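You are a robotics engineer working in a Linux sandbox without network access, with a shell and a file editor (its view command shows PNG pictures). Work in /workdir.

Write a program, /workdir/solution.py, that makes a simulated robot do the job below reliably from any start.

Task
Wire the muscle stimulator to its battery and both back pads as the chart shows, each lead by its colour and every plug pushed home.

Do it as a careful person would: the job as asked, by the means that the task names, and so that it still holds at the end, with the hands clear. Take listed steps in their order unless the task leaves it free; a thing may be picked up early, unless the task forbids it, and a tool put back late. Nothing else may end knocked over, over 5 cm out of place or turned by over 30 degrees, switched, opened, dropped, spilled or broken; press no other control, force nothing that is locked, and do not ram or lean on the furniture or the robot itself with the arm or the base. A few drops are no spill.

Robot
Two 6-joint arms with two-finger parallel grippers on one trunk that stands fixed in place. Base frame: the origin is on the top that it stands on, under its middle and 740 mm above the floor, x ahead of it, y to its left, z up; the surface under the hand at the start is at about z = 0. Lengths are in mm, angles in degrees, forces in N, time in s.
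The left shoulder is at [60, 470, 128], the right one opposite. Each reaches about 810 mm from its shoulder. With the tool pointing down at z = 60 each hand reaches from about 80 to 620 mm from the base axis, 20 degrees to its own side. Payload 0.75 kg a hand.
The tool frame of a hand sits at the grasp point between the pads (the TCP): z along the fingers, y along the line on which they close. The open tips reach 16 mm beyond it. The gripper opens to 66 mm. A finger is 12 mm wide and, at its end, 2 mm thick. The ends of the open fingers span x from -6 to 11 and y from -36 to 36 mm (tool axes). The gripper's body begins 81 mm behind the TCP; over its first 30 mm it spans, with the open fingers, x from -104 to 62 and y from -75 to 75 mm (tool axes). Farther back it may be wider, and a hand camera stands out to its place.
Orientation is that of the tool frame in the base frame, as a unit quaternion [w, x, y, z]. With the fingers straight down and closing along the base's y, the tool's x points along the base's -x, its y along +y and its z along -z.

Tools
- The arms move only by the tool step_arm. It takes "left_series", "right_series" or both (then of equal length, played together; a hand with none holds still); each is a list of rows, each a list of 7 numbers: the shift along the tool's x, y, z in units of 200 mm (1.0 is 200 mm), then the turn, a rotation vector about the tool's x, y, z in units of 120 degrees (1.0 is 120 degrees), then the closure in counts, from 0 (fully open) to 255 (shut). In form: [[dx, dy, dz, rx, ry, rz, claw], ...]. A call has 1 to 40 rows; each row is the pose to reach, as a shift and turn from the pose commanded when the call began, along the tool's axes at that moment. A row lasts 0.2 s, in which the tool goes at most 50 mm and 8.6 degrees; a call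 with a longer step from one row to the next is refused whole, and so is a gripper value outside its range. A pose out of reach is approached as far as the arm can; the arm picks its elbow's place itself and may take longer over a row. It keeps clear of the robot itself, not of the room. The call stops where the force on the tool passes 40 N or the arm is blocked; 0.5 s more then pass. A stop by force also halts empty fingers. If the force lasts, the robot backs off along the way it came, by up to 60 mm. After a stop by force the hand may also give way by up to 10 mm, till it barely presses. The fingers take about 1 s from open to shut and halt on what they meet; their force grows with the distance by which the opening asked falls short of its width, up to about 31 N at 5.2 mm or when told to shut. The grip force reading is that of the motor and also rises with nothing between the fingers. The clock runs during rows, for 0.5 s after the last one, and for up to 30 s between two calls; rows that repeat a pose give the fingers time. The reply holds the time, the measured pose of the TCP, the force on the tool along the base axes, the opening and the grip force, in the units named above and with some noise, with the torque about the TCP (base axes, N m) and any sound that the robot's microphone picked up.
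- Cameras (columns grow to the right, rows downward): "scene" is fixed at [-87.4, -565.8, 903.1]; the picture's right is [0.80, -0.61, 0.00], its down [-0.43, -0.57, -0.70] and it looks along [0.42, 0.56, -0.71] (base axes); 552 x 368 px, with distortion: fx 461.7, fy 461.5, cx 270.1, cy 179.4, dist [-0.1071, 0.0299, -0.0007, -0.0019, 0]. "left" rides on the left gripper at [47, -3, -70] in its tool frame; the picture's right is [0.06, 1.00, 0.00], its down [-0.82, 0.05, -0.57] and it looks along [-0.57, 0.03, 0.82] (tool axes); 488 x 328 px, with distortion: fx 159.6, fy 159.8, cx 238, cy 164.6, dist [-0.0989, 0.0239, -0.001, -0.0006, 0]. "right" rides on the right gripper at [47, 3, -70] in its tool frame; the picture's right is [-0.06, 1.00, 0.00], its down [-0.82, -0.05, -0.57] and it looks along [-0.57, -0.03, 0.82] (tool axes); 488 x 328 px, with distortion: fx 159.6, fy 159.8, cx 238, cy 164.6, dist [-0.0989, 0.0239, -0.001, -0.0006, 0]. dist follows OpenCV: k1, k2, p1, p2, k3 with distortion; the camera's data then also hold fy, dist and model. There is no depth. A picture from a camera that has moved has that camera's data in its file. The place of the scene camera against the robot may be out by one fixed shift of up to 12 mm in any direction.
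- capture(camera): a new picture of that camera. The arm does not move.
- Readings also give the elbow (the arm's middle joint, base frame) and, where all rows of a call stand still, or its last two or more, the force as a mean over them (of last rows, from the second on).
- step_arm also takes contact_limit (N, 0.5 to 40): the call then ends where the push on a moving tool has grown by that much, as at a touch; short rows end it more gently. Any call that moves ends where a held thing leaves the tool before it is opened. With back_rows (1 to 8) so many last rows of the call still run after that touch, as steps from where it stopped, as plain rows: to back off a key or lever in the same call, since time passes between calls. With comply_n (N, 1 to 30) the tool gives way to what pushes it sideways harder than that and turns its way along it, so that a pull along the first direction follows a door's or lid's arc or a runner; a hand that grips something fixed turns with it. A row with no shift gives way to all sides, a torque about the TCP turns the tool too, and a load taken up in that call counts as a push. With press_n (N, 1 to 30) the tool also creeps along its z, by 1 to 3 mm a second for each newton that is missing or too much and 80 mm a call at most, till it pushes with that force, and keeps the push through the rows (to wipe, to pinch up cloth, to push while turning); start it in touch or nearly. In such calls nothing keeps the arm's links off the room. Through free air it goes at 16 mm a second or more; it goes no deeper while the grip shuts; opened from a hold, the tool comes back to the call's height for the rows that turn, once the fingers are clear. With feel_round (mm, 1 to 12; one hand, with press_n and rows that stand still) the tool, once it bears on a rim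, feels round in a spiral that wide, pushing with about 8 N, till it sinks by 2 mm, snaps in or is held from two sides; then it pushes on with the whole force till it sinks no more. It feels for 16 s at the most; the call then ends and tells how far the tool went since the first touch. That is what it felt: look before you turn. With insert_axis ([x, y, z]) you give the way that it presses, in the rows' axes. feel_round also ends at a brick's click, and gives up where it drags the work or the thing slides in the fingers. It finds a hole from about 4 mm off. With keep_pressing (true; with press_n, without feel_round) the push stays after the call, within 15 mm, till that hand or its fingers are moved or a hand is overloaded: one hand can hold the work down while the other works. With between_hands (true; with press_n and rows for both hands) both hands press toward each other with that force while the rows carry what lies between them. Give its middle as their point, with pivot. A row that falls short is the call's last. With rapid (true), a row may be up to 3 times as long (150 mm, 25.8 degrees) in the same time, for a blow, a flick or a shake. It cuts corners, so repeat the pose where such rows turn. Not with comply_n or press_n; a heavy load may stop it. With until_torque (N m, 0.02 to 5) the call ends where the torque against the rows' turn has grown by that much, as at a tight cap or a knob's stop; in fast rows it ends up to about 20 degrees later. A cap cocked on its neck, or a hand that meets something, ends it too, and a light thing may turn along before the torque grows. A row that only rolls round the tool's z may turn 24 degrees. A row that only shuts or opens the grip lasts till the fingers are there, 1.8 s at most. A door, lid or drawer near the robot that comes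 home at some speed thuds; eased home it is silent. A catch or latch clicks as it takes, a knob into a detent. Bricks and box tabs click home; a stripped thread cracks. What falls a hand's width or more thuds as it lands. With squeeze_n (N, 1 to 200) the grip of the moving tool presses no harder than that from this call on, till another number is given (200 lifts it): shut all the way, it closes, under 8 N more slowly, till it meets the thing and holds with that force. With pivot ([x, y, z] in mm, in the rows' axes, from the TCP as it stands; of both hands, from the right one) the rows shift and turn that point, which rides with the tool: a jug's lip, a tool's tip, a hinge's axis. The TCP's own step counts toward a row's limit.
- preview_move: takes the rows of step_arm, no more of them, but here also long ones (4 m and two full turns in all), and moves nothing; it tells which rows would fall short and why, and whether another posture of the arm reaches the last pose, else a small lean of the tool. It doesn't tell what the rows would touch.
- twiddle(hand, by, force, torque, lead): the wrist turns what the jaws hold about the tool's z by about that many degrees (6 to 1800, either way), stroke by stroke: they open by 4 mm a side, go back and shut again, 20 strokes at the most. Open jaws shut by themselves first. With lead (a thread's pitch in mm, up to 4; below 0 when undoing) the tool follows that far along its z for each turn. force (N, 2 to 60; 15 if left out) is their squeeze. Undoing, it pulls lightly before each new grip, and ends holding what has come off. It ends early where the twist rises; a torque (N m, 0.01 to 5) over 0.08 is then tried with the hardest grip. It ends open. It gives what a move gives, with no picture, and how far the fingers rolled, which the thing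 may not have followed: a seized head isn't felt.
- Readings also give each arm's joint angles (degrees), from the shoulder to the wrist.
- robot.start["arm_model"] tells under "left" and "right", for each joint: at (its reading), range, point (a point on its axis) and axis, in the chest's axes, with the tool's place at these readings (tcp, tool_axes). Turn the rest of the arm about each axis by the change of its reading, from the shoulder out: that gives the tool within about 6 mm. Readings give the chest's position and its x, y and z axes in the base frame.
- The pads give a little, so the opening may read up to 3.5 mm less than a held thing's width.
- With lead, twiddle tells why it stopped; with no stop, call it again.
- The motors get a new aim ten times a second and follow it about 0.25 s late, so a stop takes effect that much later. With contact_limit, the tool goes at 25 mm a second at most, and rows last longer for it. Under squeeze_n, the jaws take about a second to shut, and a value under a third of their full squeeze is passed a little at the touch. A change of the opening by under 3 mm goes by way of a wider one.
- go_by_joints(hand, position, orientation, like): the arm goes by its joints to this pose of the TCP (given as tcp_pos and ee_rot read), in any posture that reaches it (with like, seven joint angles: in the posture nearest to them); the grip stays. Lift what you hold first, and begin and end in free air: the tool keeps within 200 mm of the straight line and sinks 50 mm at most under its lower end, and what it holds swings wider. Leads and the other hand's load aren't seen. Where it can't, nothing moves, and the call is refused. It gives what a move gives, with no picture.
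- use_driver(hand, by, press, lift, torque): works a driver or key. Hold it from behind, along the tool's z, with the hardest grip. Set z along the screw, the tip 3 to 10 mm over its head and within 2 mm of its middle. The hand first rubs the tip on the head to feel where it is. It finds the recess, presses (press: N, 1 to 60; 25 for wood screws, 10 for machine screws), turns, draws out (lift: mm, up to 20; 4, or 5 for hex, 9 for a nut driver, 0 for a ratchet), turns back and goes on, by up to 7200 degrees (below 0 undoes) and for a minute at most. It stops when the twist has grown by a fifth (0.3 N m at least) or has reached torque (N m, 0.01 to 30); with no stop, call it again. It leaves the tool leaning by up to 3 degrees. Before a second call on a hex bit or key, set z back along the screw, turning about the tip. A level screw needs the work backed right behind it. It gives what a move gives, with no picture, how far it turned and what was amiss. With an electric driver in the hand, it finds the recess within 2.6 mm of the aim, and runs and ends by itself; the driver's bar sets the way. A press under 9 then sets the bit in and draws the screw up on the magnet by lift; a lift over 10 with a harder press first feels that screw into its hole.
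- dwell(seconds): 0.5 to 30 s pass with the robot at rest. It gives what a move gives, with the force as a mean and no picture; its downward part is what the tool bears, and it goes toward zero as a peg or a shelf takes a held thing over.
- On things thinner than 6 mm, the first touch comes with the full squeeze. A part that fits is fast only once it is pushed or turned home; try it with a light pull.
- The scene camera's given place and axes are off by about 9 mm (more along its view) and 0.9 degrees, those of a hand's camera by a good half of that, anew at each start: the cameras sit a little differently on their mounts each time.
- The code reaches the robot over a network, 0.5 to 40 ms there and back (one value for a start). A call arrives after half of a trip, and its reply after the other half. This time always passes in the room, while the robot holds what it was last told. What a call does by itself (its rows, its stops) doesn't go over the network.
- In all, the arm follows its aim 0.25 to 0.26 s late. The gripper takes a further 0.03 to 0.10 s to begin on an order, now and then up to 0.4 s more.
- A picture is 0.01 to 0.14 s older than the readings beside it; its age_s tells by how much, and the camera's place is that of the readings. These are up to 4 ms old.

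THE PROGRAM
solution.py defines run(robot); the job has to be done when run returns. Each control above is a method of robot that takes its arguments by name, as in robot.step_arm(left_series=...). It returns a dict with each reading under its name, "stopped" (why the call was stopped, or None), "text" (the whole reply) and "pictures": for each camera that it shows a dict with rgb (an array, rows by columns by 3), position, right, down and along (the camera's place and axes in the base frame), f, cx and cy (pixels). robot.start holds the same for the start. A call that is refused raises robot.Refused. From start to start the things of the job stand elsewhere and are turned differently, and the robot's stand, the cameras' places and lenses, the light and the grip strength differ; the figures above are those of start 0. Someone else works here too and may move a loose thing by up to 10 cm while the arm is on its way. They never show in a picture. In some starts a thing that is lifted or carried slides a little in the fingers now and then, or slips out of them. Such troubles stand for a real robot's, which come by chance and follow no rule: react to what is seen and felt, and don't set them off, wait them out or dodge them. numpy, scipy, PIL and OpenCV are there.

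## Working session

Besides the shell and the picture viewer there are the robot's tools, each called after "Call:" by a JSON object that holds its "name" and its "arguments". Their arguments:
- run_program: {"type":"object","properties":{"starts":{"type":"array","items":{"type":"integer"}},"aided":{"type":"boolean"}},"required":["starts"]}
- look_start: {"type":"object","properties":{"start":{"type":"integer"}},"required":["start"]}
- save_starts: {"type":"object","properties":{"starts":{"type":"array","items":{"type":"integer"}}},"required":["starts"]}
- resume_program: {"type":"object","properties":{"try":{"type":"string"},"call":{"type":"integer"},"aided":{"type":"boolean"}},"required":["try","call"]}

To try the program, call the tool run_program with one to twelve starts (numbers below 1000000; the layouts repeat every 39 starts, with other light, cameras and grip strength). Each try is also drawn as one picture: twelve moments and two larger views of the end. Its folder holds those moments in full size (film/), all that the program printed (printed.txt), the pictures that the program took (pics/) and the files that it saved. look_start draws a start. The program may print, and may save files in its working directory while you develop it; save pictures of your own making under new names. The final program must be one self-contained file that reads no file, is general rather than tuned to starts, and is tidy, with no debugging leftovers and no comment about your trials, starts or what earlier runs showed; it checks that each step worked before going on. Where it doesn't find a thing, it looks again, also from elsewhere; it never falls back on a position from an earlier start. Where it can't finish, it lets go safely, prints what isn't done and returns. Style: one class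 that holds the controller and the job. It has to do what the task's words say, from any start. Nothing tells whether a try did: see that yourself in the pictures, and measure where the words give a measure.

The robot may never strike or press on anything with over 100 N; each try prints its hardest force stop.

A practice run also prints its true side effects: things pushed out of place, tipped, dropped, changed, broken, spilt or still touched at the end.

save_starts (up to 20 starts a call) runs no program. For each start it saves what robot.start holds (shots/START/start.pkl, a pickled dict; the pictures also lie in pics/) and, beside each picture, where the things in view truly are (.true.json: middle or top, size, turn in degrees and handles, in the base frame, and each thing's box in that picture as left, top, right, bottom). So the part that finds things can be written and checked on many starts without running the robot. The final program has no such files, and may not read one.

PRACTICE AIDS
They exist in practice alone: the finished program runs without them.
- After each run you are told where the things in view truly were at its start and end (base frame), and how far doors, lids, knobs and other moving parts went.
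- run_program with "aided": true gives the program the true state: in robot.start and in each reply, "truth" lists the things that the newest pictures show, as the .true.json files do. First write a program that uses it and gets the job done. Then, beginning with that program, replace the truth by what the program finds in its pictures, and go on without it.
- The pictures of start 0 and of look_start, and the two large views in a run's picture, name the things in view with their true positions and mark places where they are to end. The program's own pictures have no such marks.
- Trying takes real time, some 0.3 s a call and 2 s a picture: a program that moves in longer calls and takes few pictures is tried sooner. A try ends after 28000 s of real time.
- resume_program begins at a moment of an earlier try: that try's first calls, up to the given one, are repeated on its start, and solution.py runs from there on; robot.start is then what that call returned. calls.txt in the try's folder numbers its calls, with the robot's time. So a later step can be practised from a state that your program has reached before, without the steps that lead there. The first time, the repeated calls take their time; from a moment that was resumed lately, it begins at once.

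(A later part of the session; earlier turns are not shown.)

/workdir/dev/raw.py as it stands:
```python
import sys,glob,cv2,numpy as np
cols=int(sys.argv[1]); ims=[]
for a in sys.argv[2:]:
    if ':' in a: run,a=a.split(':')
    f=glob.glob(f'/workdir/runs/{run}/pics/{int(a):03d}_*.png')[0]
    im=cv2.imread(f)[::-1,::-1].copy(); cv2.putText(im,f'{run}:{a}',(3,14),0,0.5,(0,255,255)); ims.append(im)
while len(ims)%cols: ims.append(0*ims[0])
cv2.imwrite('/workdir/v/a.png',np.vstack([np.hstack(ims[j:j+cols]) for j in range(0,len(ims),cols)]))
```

Call:
{"name": "run_program", "arguments": {"starts": [189,190,191,192,193,194,195,196,197,198,199,200]}}

```text
start 189: the program ran to its end; ended at 620 s after 566 calls; force stops 0; side effects: none; picture: runs/035_start189/film.png
truly, at the start (base frame, mm): green lead middle [162.0, 41.0, 3.0]; green plug middle [186.0, 304.0, 8.0], turned -4.0 degrees; red lead middle [221.0, -97.0, 3.0]; red plug middle [179.0, 164.0, 8.0], turned 14.0 degrees; red plug middle [220.0, -359.0, 8.0], turned 174.0 degrees; black lead middle [265.0, -3.0, 3.0]; black plug middle [271.0, 258.0, 8.0], turned -3.0 degrees; black plug middle [320.0, -254.0, 8.0], turned -150.0 degrees; blue lead middle [332.0, 56.0, 3.0]; blue plug middle [342.0, 320.0, 8.0], turned 177.0 degrees; blue plug middle [324.0, -208.0, 8.0], turned -1.0 degrees; yellow lead middle [407.0, 35.0, 3.0]; yellow plug middle [406.0, 299.0, 8.0], turned 179.0 degrees; yellow plug middle [409.0, -229.0, 8.0], turned 1.0 degrees; muscle stimulator middle [485.0, -6.0, 43.0], turned -90.0 degrees; battery box middle [468.0, 175.0, 40.0], turned -95.0 degrees
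truly, at the end (base frame, mm): green lead middle [293.0, -139.0, 16.0]; green plug middle [424.0, -54.0, 40.0], turned -89.0 degrees; red lead middle [295.0, 169.0, 16.0]; red plug middle [424.0, 277.0, 40.0], turned 90.0 degrees; red plug middle [423.0, 42.0, 40.0], turned -91.0 degrees; black lead middle [290.0, 99.0, 18.0]; black plug middle [404.0, 180.0, 40.0], turned -94.0 degrees; black plug middle [421.0, 90.0, 40.0], turned -90.0 degrees; blue lead middle [323.0, -94.0, 16.0]; blue plug middle [423.0, -102.0, 40.0], turned 90.0 degrees; blue plug middle [423.0, -200.0, 40.0], turned 90.0 degrees; yellow lead middle [338.0, 150.0, 15.0]; yellow plug middle [423.0, 337.0, 40.0], turned -90.0 degrees; yellow plug middle [424.0, -6.0, 40.0], turned 90.0 degrees; ridged roller middle [295.0, -424.0, 24.0], turned -90.0 degrees; smooth roller middle [295.0, -480.0, 24.0], turned -90.0 degrees
All ten plugs are home.

start 190: the program ran to its end; ended at 559 s after 590 calls; force stops 0; side effects: none; picture: runs/035_start190/film.png
truly, at the start (base frame, mm): green lead middle [140.0, 91.0, 3.0]; green plug middle [166.0, -172.0, 8.0], turned -175.0 degrees; red lead middle [208.0, -11.0, 3.0]; red plug middle [185.0, 252.0, 8.0], turned 6.0 degrees; red plug middle [230.0, -274.0, 8.0], turned -175.0 degrees; black lead middle [233.0, 148.0, 3.0]; black plug middle [251.0, 409.0, 8.0], turned -3.0 degrees; black plug middle [190.0, -109.0, 8.0], turned 166.0 degrees; blue lead middle [266.0, 62.0, 3.0]; blue plug middle [268.0, 324.0, 8.0], turned 179.0 degrees; blue plug middle [271.0, -200.0, 8.0], turned -6.0 degrees; yellow lead middle [297.0, 136.0, 3.0]; yellow plug middle [322.0, 394.0, 8.0], turned 172.0 degrees; yellow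 plug middle [249.0, -117.0, 8.0], turned -5.0 degrees; ball roller middle [245.0, -487.0, 24.0], turned -90.0 degrees; smooth roller middle [245.0, -430.0, 24.0], turned -90.0 degrees
truly, at the end (base frame, mm): green lead middle [245.0, -86.0, 17.0]; green plug middle [373.0, -4.0, 40.0], turned -90.0 degrees; green plug middle [374.0, -208.0, 40.0], turned -89.0 degrees; red lead middle [243.0, 224.0, 17.0]; red plug middle [352.0, 339.0, 40.0], turned 88.0 degrees; red plug middle [373.0, 92.0, 40.0], turned -90.0 degrees; black lead middle [258.0, 180.0, 19.0]; black plug middle [366.0, 219.0, 40.0], turned -92.0 degrees; black plug middle [371.0, 140.0, 40.0], turned 91.0 degrees; blue lead middle [291.0, -27.0, 15.0]; blue plug middle [374.0, -52.0, 40.0], turned -89.0 degrees; blue plug middle [372.0, -148.0, 40.0], turned 91.0 degrees; yellow lead middle [289.0, 194.0, 15.0]; yellow plug middle [354.0, 398.0, 40.0], turned -91.0 degrees; yellow plug middle [374.0, 44.0, 40.0], turned 92.0 degrees; smooth roller middle [245.0, -430.0, 24.0], turned -90.0 degrees
All ten plugs are home.

start 191: the program ran to its end; ended at 591 s after 575 calls; force stops 0; side effects: none; picture: runs/035_start191/film.png
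truly, at the start (base frame, mm): green lead middle [194.0, 15.0, 3.0]; green plug middle [185.0, 279.0, 8.0], turned 3.0 degrees; green plug middle [200.0, -249.0, 8.0], turned -179.0 degrees; red lead middle [262.0, -10.0, 3.0]; red plug middle [237.0, 253.0, 8.0], turned 134.0 degrees; red plug middle [288.0, -273.0, 8.0], turned 169.0 degrees; black lead middle [318.0, 119.0, 3.0]; black plug middle [340.0, 379.0, 8.0], turned -4.0 degrees; black plug middle [299.0, -142.0, 8.0], turned 176.0 degrees; blue lead middle [342.0, -25.0, 3.0]; blue plug middle [297.0, 235.0, 8.0], turned -169.0 degrees; blue plug middle [365.0, -287.0, 8.0], turned 8.0 degrees; yellow lead middle [376.0, 66.0, 3.0]; yellow plug middle [389.0, 329.0, 8.0], turned 176.0 degrees; yellow plug middle [364.0, -198.0, 8.0], turned -2.0 degrees; muscle stimulator middle [467.0, -4.0, 43.0], turned -91.0 degrees
truly, at the end (base frame, mm): green lead middle [275.0, -142.0, 17.0]; green plug middle [406.0, -52.0, 40.0], turned -90.0 degrees; green plug middle [402.0, -264.0, 40.0], turned -89.0 degrees; red lead middle [293.0, 130.0, 17.0]; red plug middle [416.0, 274.0, 40.0], turned 90.0 degrees; red plug middle [406.0, 44.0, 40.0], turned -90.0 degrees; black lead middle [330.0, 111.0, 17.0]; black plug middle [420.0, 179.0, 41.0], turned 89.0 degrees; black plug middle [405.0, 92.0, 40.0], turned 89.0 degrees; blue lead middle [327.0, -85.0, 17.0]; blue plug middle [406.0, -100.0, 40.0], turned 89.0 degrees; blue plug middle [401.0, -204.0, 40.0], turned 90.0 degrees; yellow lead middle [351.0, 133.0, 16.0]; yellow plug middle [415.0, 333.0, 40.0], turned -90.0 degrees; yellow plug middle [406.0, -4.0, 40.0], turned 89.0 degrees; ridged roller middle [295.0, -424.0, 24.0], turned -90.0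 degrees
All ten plugs are home.

start 192: the program ran to its end; ended at 652 s after 586 calls; force stops 0; side effects: none; picture: runs/035_start192/film.png
truly, at the start (base frame, mm): green lead middle [187.0, 82.0, 3.0]; green plug middle [162.0, 344.0, 8.0], turned 6.0 degrees; green plug middle [210.0, -181.0, 8.0], turned -176.0 degrees; red lead middle [266.0, -13.0, 3.0]; red plug middle [241.0, 250.0, 8.0], turned 114.0 degrees; red plug middle [290.0, -276.0, 8.0], turned 168.0 degrees; black lead middle [279.0, 108.0, 3.0]; black plug middle [260.0, 370.0, 8.0], turned 5.0 degrees; black plug middle [297.0, -153.0, 8.0], turned -177.0 degrees; blue lead middle [358.0, -85.0, 3.0]; blue plug middle [323.0, 177.0, 8.0], turned -173.0 degrees; blue plug middle [396.0, -346.0, 8.0], turned 9.0 degrees; yellow lead middle [387.0, 138.0, 3.0]; yellow plug middle [381.0, 402.0, 8.0], turned -179.0 degrees; yellow plug middle [395.0, -126.0, 8.0], turned 3.0 degrees; battery box middle [485.0, 178.0, 40.0], turned -90.0 degrees
truly, at the end (base frame, mm): green lead middle [292.0, -139.0, 17.0]; green plug middle [424.0, -54.0, 40.0], turned -89.0 degrees; green plug middle [422.0, -260.0, 40.0], turned -95.0 degrees; red lead middle [299.0, 150.0, 14.0]; red plug middle [423.0, 280.0, 40.0], turned -81.0 degrees; red plug middle [423.0, 42.0, 40.0], turned -90.0 degrees; black lead middle [294.0, 124.0, 18.0]; black plug middle [420.0, 179.0, 41.0], turned -90.0 degrees; black plug middle [420.0, 90.0, 40.0], turned -89.0 degrees; blue lead middle [296.0, -132.0, 18.0]; blue plug middle [423.0, -102.0, 40.0], turned -90.0 degrees; blue plug middle [423.0, -200.0, 40.0], turned -90.0 degrees; yellow lead middle [318.0, 173.0, 12.0];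 yellow plug middle [423.0, 340.0, 40.0], turned -85.0 degrees; yellow plug middle [422.0, -6.0, 40.0], turned 91.0 degrees; ridged roller middle [295.0, -424.0, 24.0], turned -90.0 degrees
All ten plugs are home.

start 193: the program ran to its end; ended at 529 s after 504 calls; force stops 0; side effects: none; picture: runs/035_start193/film.png
truly, at the start (base frame, mm): green lead middle [187.0, -51.0, 3.0]; green plug middle [185.0, 213.0, 8.0], turned 1.0 degrees; green plug middle [186.0, -315.0, 8.0], turned 179.0 degrees; red lead middle [271.0, -49.0, 3.0]; red plug middle [311.0, 211.0, 8.0], turned 173.0 degrees; red plug middle [233.0, -310.0, 8.0], turned -4.0 degrees; black lead middle [298.0, 97.0, 3.0]; black plug middle [298.0, 356.0, 8.0], turned -5.0 degrees; black plug middle [290.0, -161.0, 8.0], turned 178.0 degrees; blue lead middle [330.0, 27.0, 3.0]; blue plug middle [318.0, 291.0, 8.0], turned -178.0 degrees; blue plug middle [343.0, -237.0, 8.0], turned 4.0 degrees; yellow lead middle [369.0, 100.0, 3.0]; yellow plug middle [346.0, 362.0, 8.0], turned -176.0 degrees; yellow plug middle [394.0, -163.0, 8.0], turned 6.0 degrees; muscle stimulator middle [483.0, -6.0, 43.0], turned -90.0 degrees
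truly, at the end (base frame, mm): green lead middle [289.0, -145.0, 16.0]; green plug middle [422.0, -54.0, 40.0], turned -89.0 degrees; green plug middle [420.0, -257.0, 40.0], turned -89.0 degrees; red lead middle [294.0, 156.0, 16.0]; red plug middle [423.0, 280.0, 40.0], turned 90.0 degrees; red plug middle [421.0, 42.0, 40.0], turned -89.0 degrees; black lead middle [298.0, 125.0, 19.0]; black plug middle [421.0, 177.0, 40.0], turned -89.0 degrees; black plug middle [418.0, 89.0, 40.0], turned 87.0 degrees; blue lead middle [341.0, -87.0, 15.0]; blue plug middle [422.0, -102.0, 40.0], turned 90.0 degrees; blue plug middle [416.0, -198.0, 40.0], turned 94.0 degrees; yellow lead middle [320.0, 160.0, 13.0]; yellow plug middle [423.0, 340.0, 40.0], turned -86.0 degrees; yellow plug middle [420.0, -6.0, 40.0], turned 91.0 degrees; ridged roller middle [295.0, -424.0, 24.0], turned -90.0 degrees
All ten plugs are home.

start 194: the program ran to its end; ended at 582 s after 553 calls; force stops 0; side effects: none; picture: runs/035_start194/film.png
truly, at the start (base frame, mm): green lead middle [194.0, 145.0, 3.0]; green plug middle [215.0, 408.0, 8.0], turned -4.0 degrees; green plug middle [171.0, -118.0, 8.0], turned 174.0 degrees; red lead middle [238.0, -71.0, 3.0]; red plug middle [237.0, 193.0, 8.0], turned 130.0 degrees; red plug middle [239.0, -335.0, 8.0], turned 164.0 degrees; black lead middle [275.0, 127.0, 3.0]; black plug middle [265.0, 388.0, 8.0], turned 3.0 degrees; black plug middle [283.0, -135.0, 8.0], turned -179.0 degrees; blue lead middle [311.0, -93.0, 3.0]; blue plug middle [306.0, 171.0, 8.0], turned -179.0 degrees; blue plug middle [323.0, -356.0, 8.0], turned 1.0 degrees; yellow lead middle [333.0, 24.0, 3.0]; yellow plug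 middle [363.0, 286.0, 8.0], turned 172.0 degrees; yellow plug middle [304.0, -238.0, 8.0], turned -3.0 degrees; muscle stimulator middle [472.0, 0.0, 43.0], turned -88.0 degrees
truly, at the end (base frame, mm): green lead middle [289.0, -141.0, 16.0]; green plug middle [413.0, -51.0, 40.0], turned -88.0 degrees; green plug middle [423.0, -264.0, 40.0], turned -92.0 degrees; red lead middle [279.0, 170.0, 16.0]; red plug middle [397.0, 291.0, 40.0], turned 86.0 degrees; red plug middle [408.0, 45.0, 40.0], turned -88.0 degrees; black lead middle [302.0, 135.0, 19.0]; black plug middle [407.0, 184.0, 40.0], turned 88.0 degrees; black plug middle [405.0, 93.0, 40.0], turned -84.0 degrees; blue lead middle [318.0, -94.0, 21.0]; blue plug middle [415.0, -99.0, 40.0], turned 92.0 degrees; blue plug middle [421.0, -204.0, 40.0], turned -88.0 degrees; yellow lead middle [341.0, 161.0, 21.0]; yellow plug middle [400.0, 351.0, 40.0], turned -93.0 degrees; yellow plug middle [411.0, -3.0, 40.0], turned 91.0 degrees; ridged roller middle [295.0, -424.0, 24.0], turned -90.0 degrees
All ten plugs are home.

start 195: the program ran to its end; ended at 624 s after 610 calls; force stops 0; side effects: none; picture: runs/035_start195/film.png
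truly, at the start (base frame, mm): green lead middle [205.0, 277.0, 3.0]; green plug middle [221.0, 541.0, 8.0], turned -3.0 degrees; green plug middle [187.0, 14.0, 8.0], turned 175.0 degrees; red lead middle [274.0, 25.0, 4.0]; red plug middle [281.0, 274.0, 11.0], turned 162.0 degrees; red plug middle [326.0, -229.0, 8.0], turned 11.0 degrees; black lead middle [241.0, 213.0, 3.0]; black plug middle [257.0, 474.0, 8.0], turned 0.0 degrees; black plug middle [242.0, -47.0, 8.0], turned -169.0 degrees; blue lead middle [283.0, 97.0, 3.0]; blue plug middle [262.0, 358.0, 8.0], turned -166.0 degrees; blue plug middle [266.0, -163.0, 8.0], turned 6.0 degrees; yellow lead middle [324.0, 192.0, 3.0]; yellow plug middle [325.0, 456.0, 8.0], turned 179.0 degrees; yellow plug middle [326.0, -72.0, 8.0], turned 1.0 degrees; left back pad middle [430.0, 412.0, 48.0], turned -94.0 degrees
truly, at the end (base frame, mm): green lead middle [242.0, -30.0, 16.0]; green plug middle [373.0, 46.0, 40.0], turned 54.0 degrees; green plug middle [363.0, -167.0, 40.0], turned -94.0 degrees; red lead middle [292.0, 205.0, 15.0]; red plug middle [367.0, 385.0, 40.0], turned 88.0 degrees; red plug middle [374.0, 142.0, 40.0], turned 90.0 degrees; black lead middle [249.0, 202.0, 16.0]; black plug middle [369.0, 278.0, 40.0], turned 86.0 degrees; black plug middle [370.0, 190.0, 40.0], turned -92.0 degrees; blue lead middle [298.0, 38.0, 21.0]; blue plug middle [374.0, -2.0, 40.0], turned 88.0 degrees; blue plug middle [368.0, -107.0, 40.0], turned -98.0 degrees; yellow lead middle [271.0, 270.0, 10.0]; yellow plug middle [370.0, 445.0, 40.0], turned -92.0 degrees; yellow plug middle [372.0, 94.0, 40.0], turned -92.0 degrees; ball roller middle [245.0, -437.0, 24.0], turned -90.0 degrees
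Setback: the red plug has swung in the fingers.
All ten plugs are home.

start 196: the program ran to its end; ended at 632 s after 592 calls; force stops 0; side effects: none; picture: runs/035_start196/film.png
truly, at the start (base frame, mm): green lead middle [176.0, -49.0, 3.0]; green plug middle [169.0, 214.0, 8.0], turned 2.0 degrees; green plug middle [181.0, -313.0, 8.0], turned -180.0 degrees; red lead middle [249.0, -124.0, 3.0]; red plug middle [264.0, 139.0, 8.0], turned 126.0 degrees; red plug middle [235.0, -388.0, 8.0], turned 160.0 degrees; black lead middle [297.0, -53.0, 3.0]; black plug middle [296.0, 209.0, 8.0], turned 1.0 degrees; black plug middle [295.0, -315.0, 8.0], turned 179.0 degrees; blue lead middle [349.0, -125.0, 3.0]; blue plug middle [351.0, 139.0, 8.0], turned 179.0 degrees; blue plug middle [350.0, -389.0, 8.0], turned 1.0 degrees; yellow lead middle [375.0, -19.0, 3.0]; yellow plug middle [361.0, 245.0, 8.0], turned -177.0 degrees; yellow plug middle [392.0, -282.0, 8.0], turned 4.0 degrees; battery box middle [480.0, 75.0, 40.0], turned -91.0 degrees
truly, at the end (base frame, mm): green lead middle [285.0, -239.0, 19.0]; green plug middle [412.0, -157.0, 40.0], turned -89.0 degrees; green plug middle [410.0, -371.0, 40.0], turned -93.0 degrees; red lead middle [291.0, 75.0, 15.0]; red plug middle [424.0, 180.0, 40.0], turned -87.0 degrees; red plug middle [411.0, -62.0, 40.0], turned -91.0 degrees; black lead middle [282.0, 53.0, 16.0]; black plug middle [416.0, 76.0, 40.0], turned 81.0 degrees; black plug middle [409.0, -14.0, 40.0], turned 83.0 degrees; blue lead middle [322.0, -208.0, 18.0]; blue plug middle [413.0, -206.0, 40.0], turned 90.0 degrees; blue plug middle [413.0, -311.0, 40.0], turned 87.0 degrees; yellow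 lead middle [336.0, 63.0, 13.0]; yellow plug middle [423.0, 240.0, 40.0], turned -89.0 degrees; yellow plug middle [412.0, -110.0, 40.0], turned 92.0 degrees; ridged roller middle [295.0, -524.0, 24.0], turned -90.0 degrees
All ten plugs are home.

start 197: the program ran to its end; ended at 629 s after 586 calls; force stops 0; side effects: none; picture: runs/035_start197/film.png
truly, at the start (base frame, mm): green lead middle [218.0, 43.0, 3.0]; green plug middle [211.0, 307.0, 8.0], turned 2.0 degrees; green plug middle [225.0, -221.0, 8.0], turned -179.0 degrees; red lead middle [239.0, -106.0, 3.0]; red plug middle [243.0, 158.0, 8.0], turned 0.0 degrees; red plug middle [232.0, -370.0, 8.0], turned 178.0 degrees; black lead middle [283.0, 17.0, 3.0]; black plug middle [275.0, 279.0, 8.0], turned 2.0 degrees; black plug middle [289.0, -245.0, 8.0], turned -179.0 degrees; blue lead middle [332.0, -54.0, 3.0]; blue plug middle [333.0, 210.0, 8.0], turned 179.0 degrees; blue plug middle [333.0, -318.0, 8.0], turned 1.0 degrees; yellow lead middle [378.0, -53.0, 3.0]; yellow plug middle [371.0, 211.0, 8.0], turned -179.0 degrees; yellow plug middle [388.0, -316.0, 8.0], turned 3.0 degrees; battery box middle [485.0, 128.0, 40.0], turned -90.0 degrees
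truly, at the end (base frame, mm): green lead middle [283.0, -194.0, 20.0]; green plug middle [423.0, -104.0, 40.0], turned 90.0 degrees; green plug middle [406.0, -317.0, 40.0], turned -92.0 degrees; red lead middle [291.0, 109.0, 16.0]; red plug middle [417.0, 222.0, 40.0], turned 99.0 degrees; red plug middle [423.0, -8.0, 40.0], turned 105.0 degrees; black lead middle [295.0, 64.0, 15.0]; black plug middle [421.0, 129.0, 40.0], turned 89.0 degrees; black plug middle [421.0, 40.0, 40.0], turned -93.0 degrees; blue lead middle [292.0, -161.0, 18.0]; blue plug middle [424.0, -152.0, 40.0], turned -90.0 degrees; blue plug middle [408.0, -257.0, 40.0], turned -93.0 degrees; yellow lead middle [356.0, 75.0, 15.0]; yellow plug middle [407.0, 281.0, 40.0], turned 100.0 degrees; yellow plug middle [423.0, -56.0, 40.0], turned 91.0 degrees; ridged roller middle [295.0, -474.0, 24.0], turned -90.0 degrees
All ten plugs are home.

start 198: the program ran to its end; ended at 549 s after 502 calls; force stops 0; side effects: none; picture: runs/035_start198/film.png
truly, at the start (base frame, mm): green lead middle [172.0, -60.0, 3.0]; green plug middle [202.0, 202.0, 8.0], turned -6.0 degrees; green plug middle [140.0, -322.0, 8.0], turned 172.0 degrees; red lead middle [273.0, 149.0, 3.0]; red plug middle [307.0, 410.0, 8.0], turned -7.0 degrees; red plug middle [235.0, -112.0, 8.0], turned 172.0 degrees; black lead middle [260.0, 53.0, 3.0]; black plug middle [239.0, 313.0, 8.0], turned 5.0 degrees; black plug middle [282.0, -207.0, 8.0], turned -177.0 degrees; blue lead middle [322.0, 20.0, 3.0]; blue plug middle [321.0, 284.0, 8.0], turned 180.0 degrees; blue plug middle [325.0, -244.0, 8.0], turned 1.0 degrees; yellow lead middle [366.0, 107.0, 3.0]; yellow plug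 middle [354.0, 371.0, 8.0], turned -178.0 degrees; yellow plug middle [381.0, -157.0, 8.0], turned 4.0 degrees; battery box middle [470.0, 172.0, 40.0], turned -91.0 degrees
truly, at the end (base frame, mm): green lead middle [288.0, -149.0, 16.0]; green plug middle [423.0, -54.0, 40.0], turned -89.0 degrees; green plug middle [414.0, -265.0, 40.0], turned -88.0 degrees; red lead middle [295.0, 164.0, 17.0]; red plug middle [423.0, 280.0, 40.0], turned -88.0 degrees; red plug middle [423.0, 42.0, 40.0], turned -91.0 degrees; black lead middle [296.0, 98.0, 20.0]; black plug middle [405.0, 174.0, 40.0], turned -91.0 degrees; black plug middle [421.0, 90.0, 39.0], turned -90.0 degrees; blue lead middle [325.0, -98.0, 16.0]; blue plug middle [424.0, -102.0, 40.0], turned 90.0 degrees; blue plug middle [408.0, -206.0, 40.0], turned 95.0 degrees; yellow lead middle [318.0, 165.0, 15.0]; yellow plug middle [423.0, 340.0, 40.0], turned -81.0 degrees; yellow plug middle [423.0, -6.0, 40.0], turned 91.0 degrees; ridged roller middle [295.0, -424.0, 24.0], turned -90.0 degrees
All ten plugs are home.

start 199: the program ran to its end; ended at 563 s after 534 calls; force stops 0; side effects: none; picture: runs/035_start199/film.png
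truly, at the start (base frame, mm): green lead middle [150.0, 96.0, 3.0]; green plug middle [154.0, 360.0, 8.0], turned 0.0 degrees; green plug middle [143.0, -167.0, 8.0], turned 178.0 degrees; red lead middle [202.0, -5.0, 3.0]; red plug middle [182.0, 258.0, 8.0], turned 134.0 degrees; red plug middle [221.0, -268.0, 8.0], turned 168.0 degrees; black lead middle [252.0, 108.0, 3.0]; black plug middle [242.0, 369.0, 8.0], turned 3.0 degrees; black plug middle [260.0, -154.0, 8.0], turned -179.0 degrees; blue lead middle [323.0, -32.0, 3.0]; blue plug middle [350.0, 230.0, 8.0], turned 173.0 degrees; blue plug middle [292.0, -294.0, 8.0], turned -5.0 degrees; yellow lead middle [304.0, 60.0, 3.0]; yellow plug middle [296.0, 324.0, 8.0], turned -178.0 degrees; yellow plug middle [318.0, -204.0, 8.0], turned 6.0 degrees; cork pad middle [405.0, -450.0, 14.0], turned -90.0 degrees
truly, at the end (base frame, mm): green lead middle [229.0, -145.0, 16.0]; green plug middle [353.0, -57.0, 40.0], turned -86.0 degrees; green plug middle [364.0, -264.0, 40.0], turned -96.0 degrees; red lead middle [238.0, 169.0, 20.0]; red plug middle [374.0, 277.0, 40.0], turned 89.0 degrees; red plug middle [347.0, 39.0, 40.0], turned -86.0 degrees; black lead middle [290.0, 166.0, 19.0]; black plug middle [370.0, 177.0, 39.0], turned -90.0 degrees; black plug middle [343.0, 86.0, 40.0], turned -85.0 degrees; blue lead middle [299.0, -82.0, 15.0]; blue plug middle [355.0, -105.0, 40.0], turned -83.0 degrees; blue plug middle [364.0, -205.0, 40.0], turned 90.0 degrees; yellow lead middle [292.0, 137.0, 18.0]; yellow plug middle [374.0, 337.0, 40.0], turned -92.0 degrees; yellow plug middle [350.0, -9.0, 40.0], turned 87.0 degrees; ridged roller middle [245.0, -424.0, 24.0], turned -90.0 degrees
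All ten plugs are home.

start 200: the program ran to its end; ended at 518 s after 498 calls; force stops 0; side effects: none; picture: runs/035_start200/film.png
truly, at the start (base frame, mm): green lead middle [163.0, -9.0, 3.0]; green plug middle [142.0, 254.0, 8.0], turned 5.0 degrees; green plug middle [182.0, -272.0, 8.0], turned -177.0 degrees; red lead middle [234.0, 84.0, 3.0]; red plug middle [226.0, 348.0, 8.0], turned 131.0 degrees; red plug middle [242.0, -179.0, 8.0], turned 165.0 degrees; black lead middle [308.0, 152.0, 3.0]; black plug middle [329.0, 413.0, 8.0], turned -2.0 degrees; black plug middle [291.0, -110.0, 8.0], turned -180.0 degrees; blue lead middle [333.0, -13.0, 3.0]; blue plug middle [339.0, 250.0, 8.0], turned 177.0 degrees; blue plug middle [323.0, -276.0, 8.0], turned -1.0 degrees; yellow lead middle [323.0, -45.0, 3.0]; yellow plug middle [380.0, 213.0, 8.0], turned 170.0 degrees; yellow plug middle [261.0, -302.0, 8.0], turned -13.0 degrees; battery box middle [483.0, 173.0, 40.0], turned -92.0 degrees
truly, at the end (base frame, mm): green lead middle [291.0, -154.0, 17.0]; green plug middle [422.0, -62.0, 40.0], turned -88.0 degrees; green plug middle [419.0, -277.0, 40.0], turned -90.0 degrees; red lead middle [293.0, 161.0, 17.0]; red plug middle [423.0, 280.0, 40.0], turned -91.0 degrees; red plug middle [420.0, 34.0, 40.0], turned -90.0 degrees; black lead middle [290.0, 154.0, 15.0]; black plug middle [419.0, 175.0, 40.0], turned -92.0 degrees; black plug middle [416.0, 82.0, 40.0], turned -90.0 degrees; blue lead middle [311.0, -107.0, 17.0]; blue plug middle [423.0, -110.0, 40.0], turned -89.0 degrees; blue plug middle [418.0, -217.0, 40.0], turned -90.0 degrees; yellow lead middle [329.0, 146.0, 14.0]; yellow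 plug middle [422.0, 340.0, 40.0], turned 89.0 degrees; yellow plug middle [421.0, -14.0, 40.0], turned 93.0 degrees; ridged roller middle [295.0, -424.0, 24.0], turned -90.0 degrees
All ten plugs are home.
```

```bash
cd /workdir/dev; a=$(ls ../runs/035_start189/pics | grep right.png | tail -3 | awk -F_ '{print "035_start189:" $1}'); b=$(ls ../runs/035_start195/pics | grep png | tail -9 | awk -F_ '{print "035_start195:" $1}'); python3 raw.py 3 $a $b; cd ..; md5sum solution.py runs/035_start200/solution.py; grep -nE 'open\(|pickle|truth|imwrite|import ' solution.py; grep -n 'print(' solution.py
```

```text
673180fbdb8532a0459c975968c37e69  solution.py
673180fbdb8532a0459c975968c37e69  runs/035_start200/solution.py
6:import itertools
7:from types import SimpleNamespace as Record
9:import cv2
10:import numpy as np
11:from scipy.ndimage import gaussian_filter1d, map_coordinates
12:from scipy.optimize import linear_sum_assignment
1753:            print(f"Setback: {setback}.")
1789:            print(f"Giving up: {trouble}.")
1794:        print(f"Not done: no plug is home in {', '.join(missing)}." if missing else "All ten plugs are home.")
```

View /workdir/v/a.png

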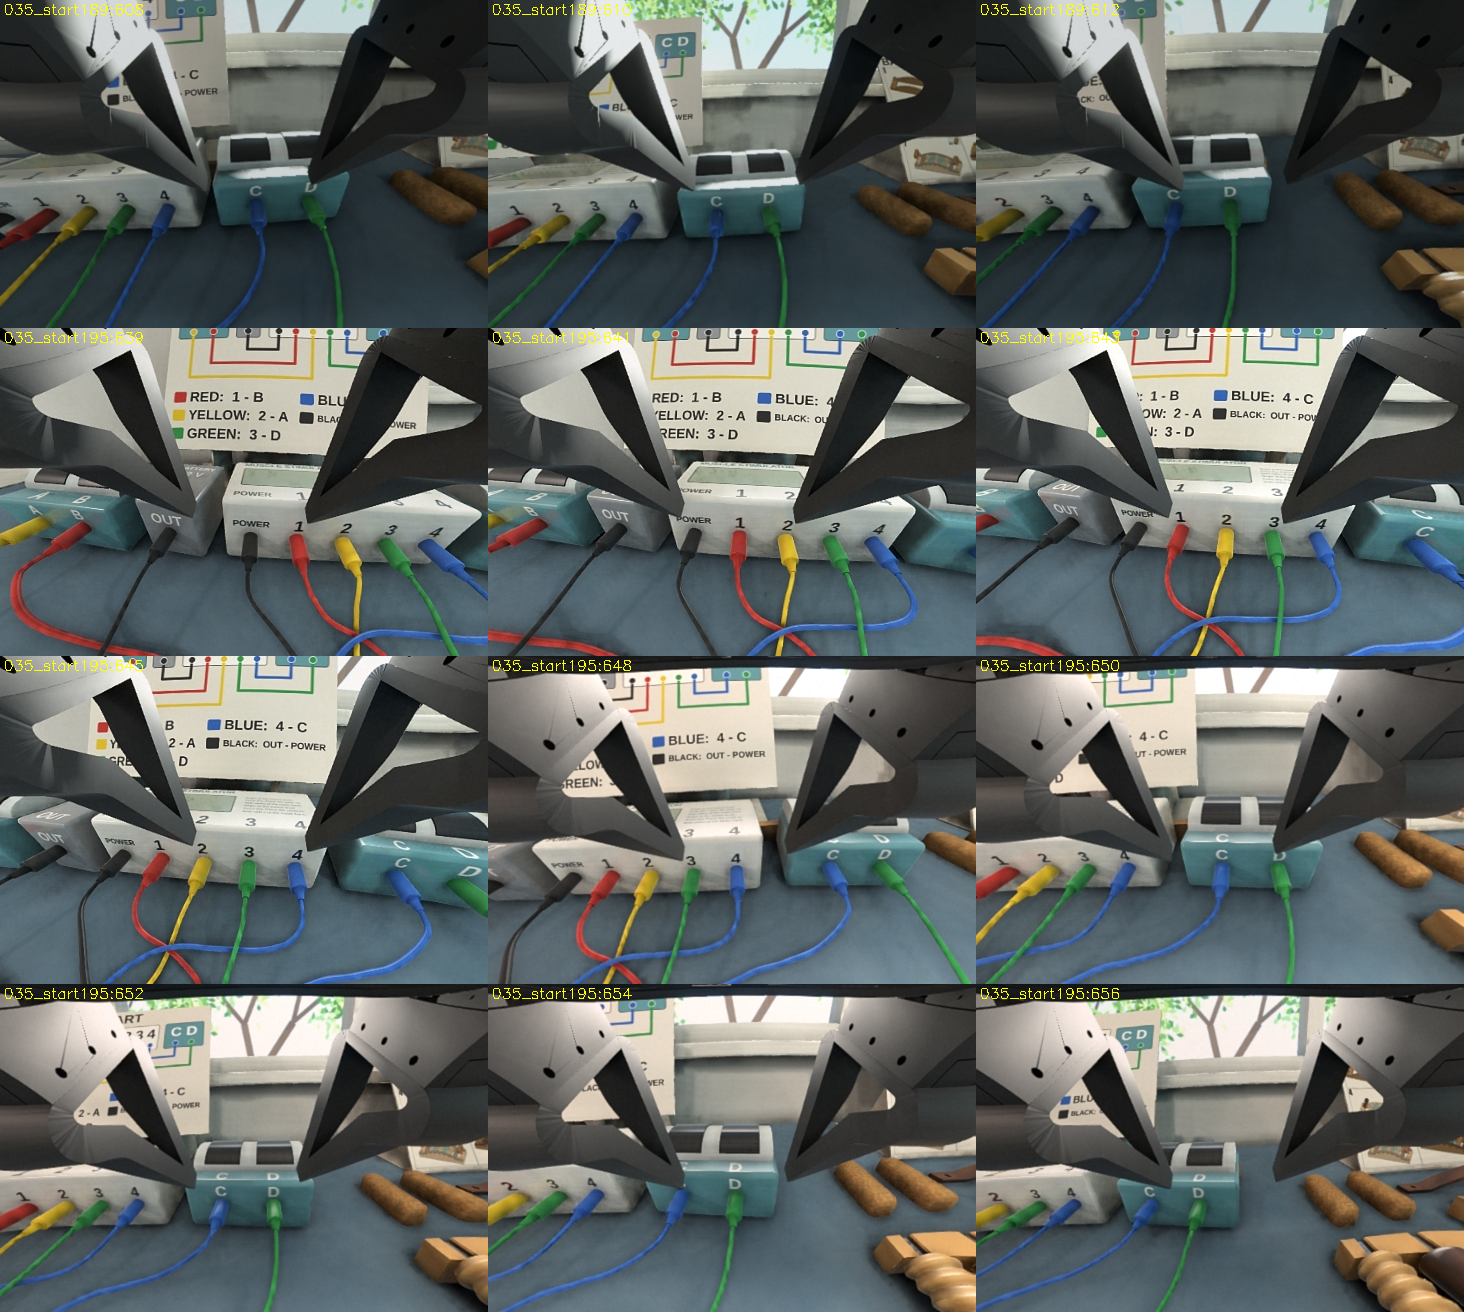

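View /workdir/runs/035_start195/film.png

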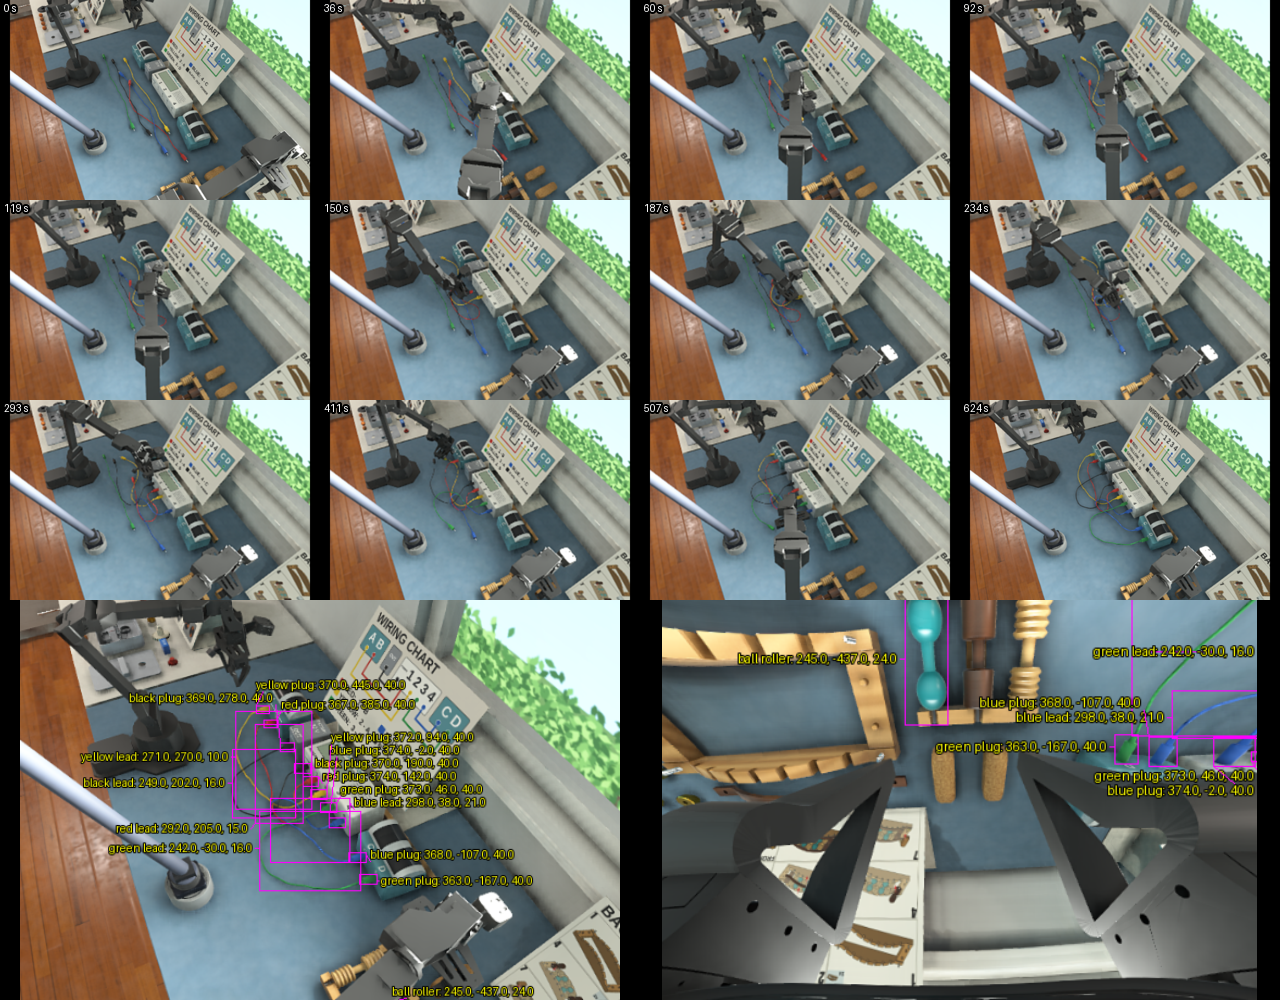

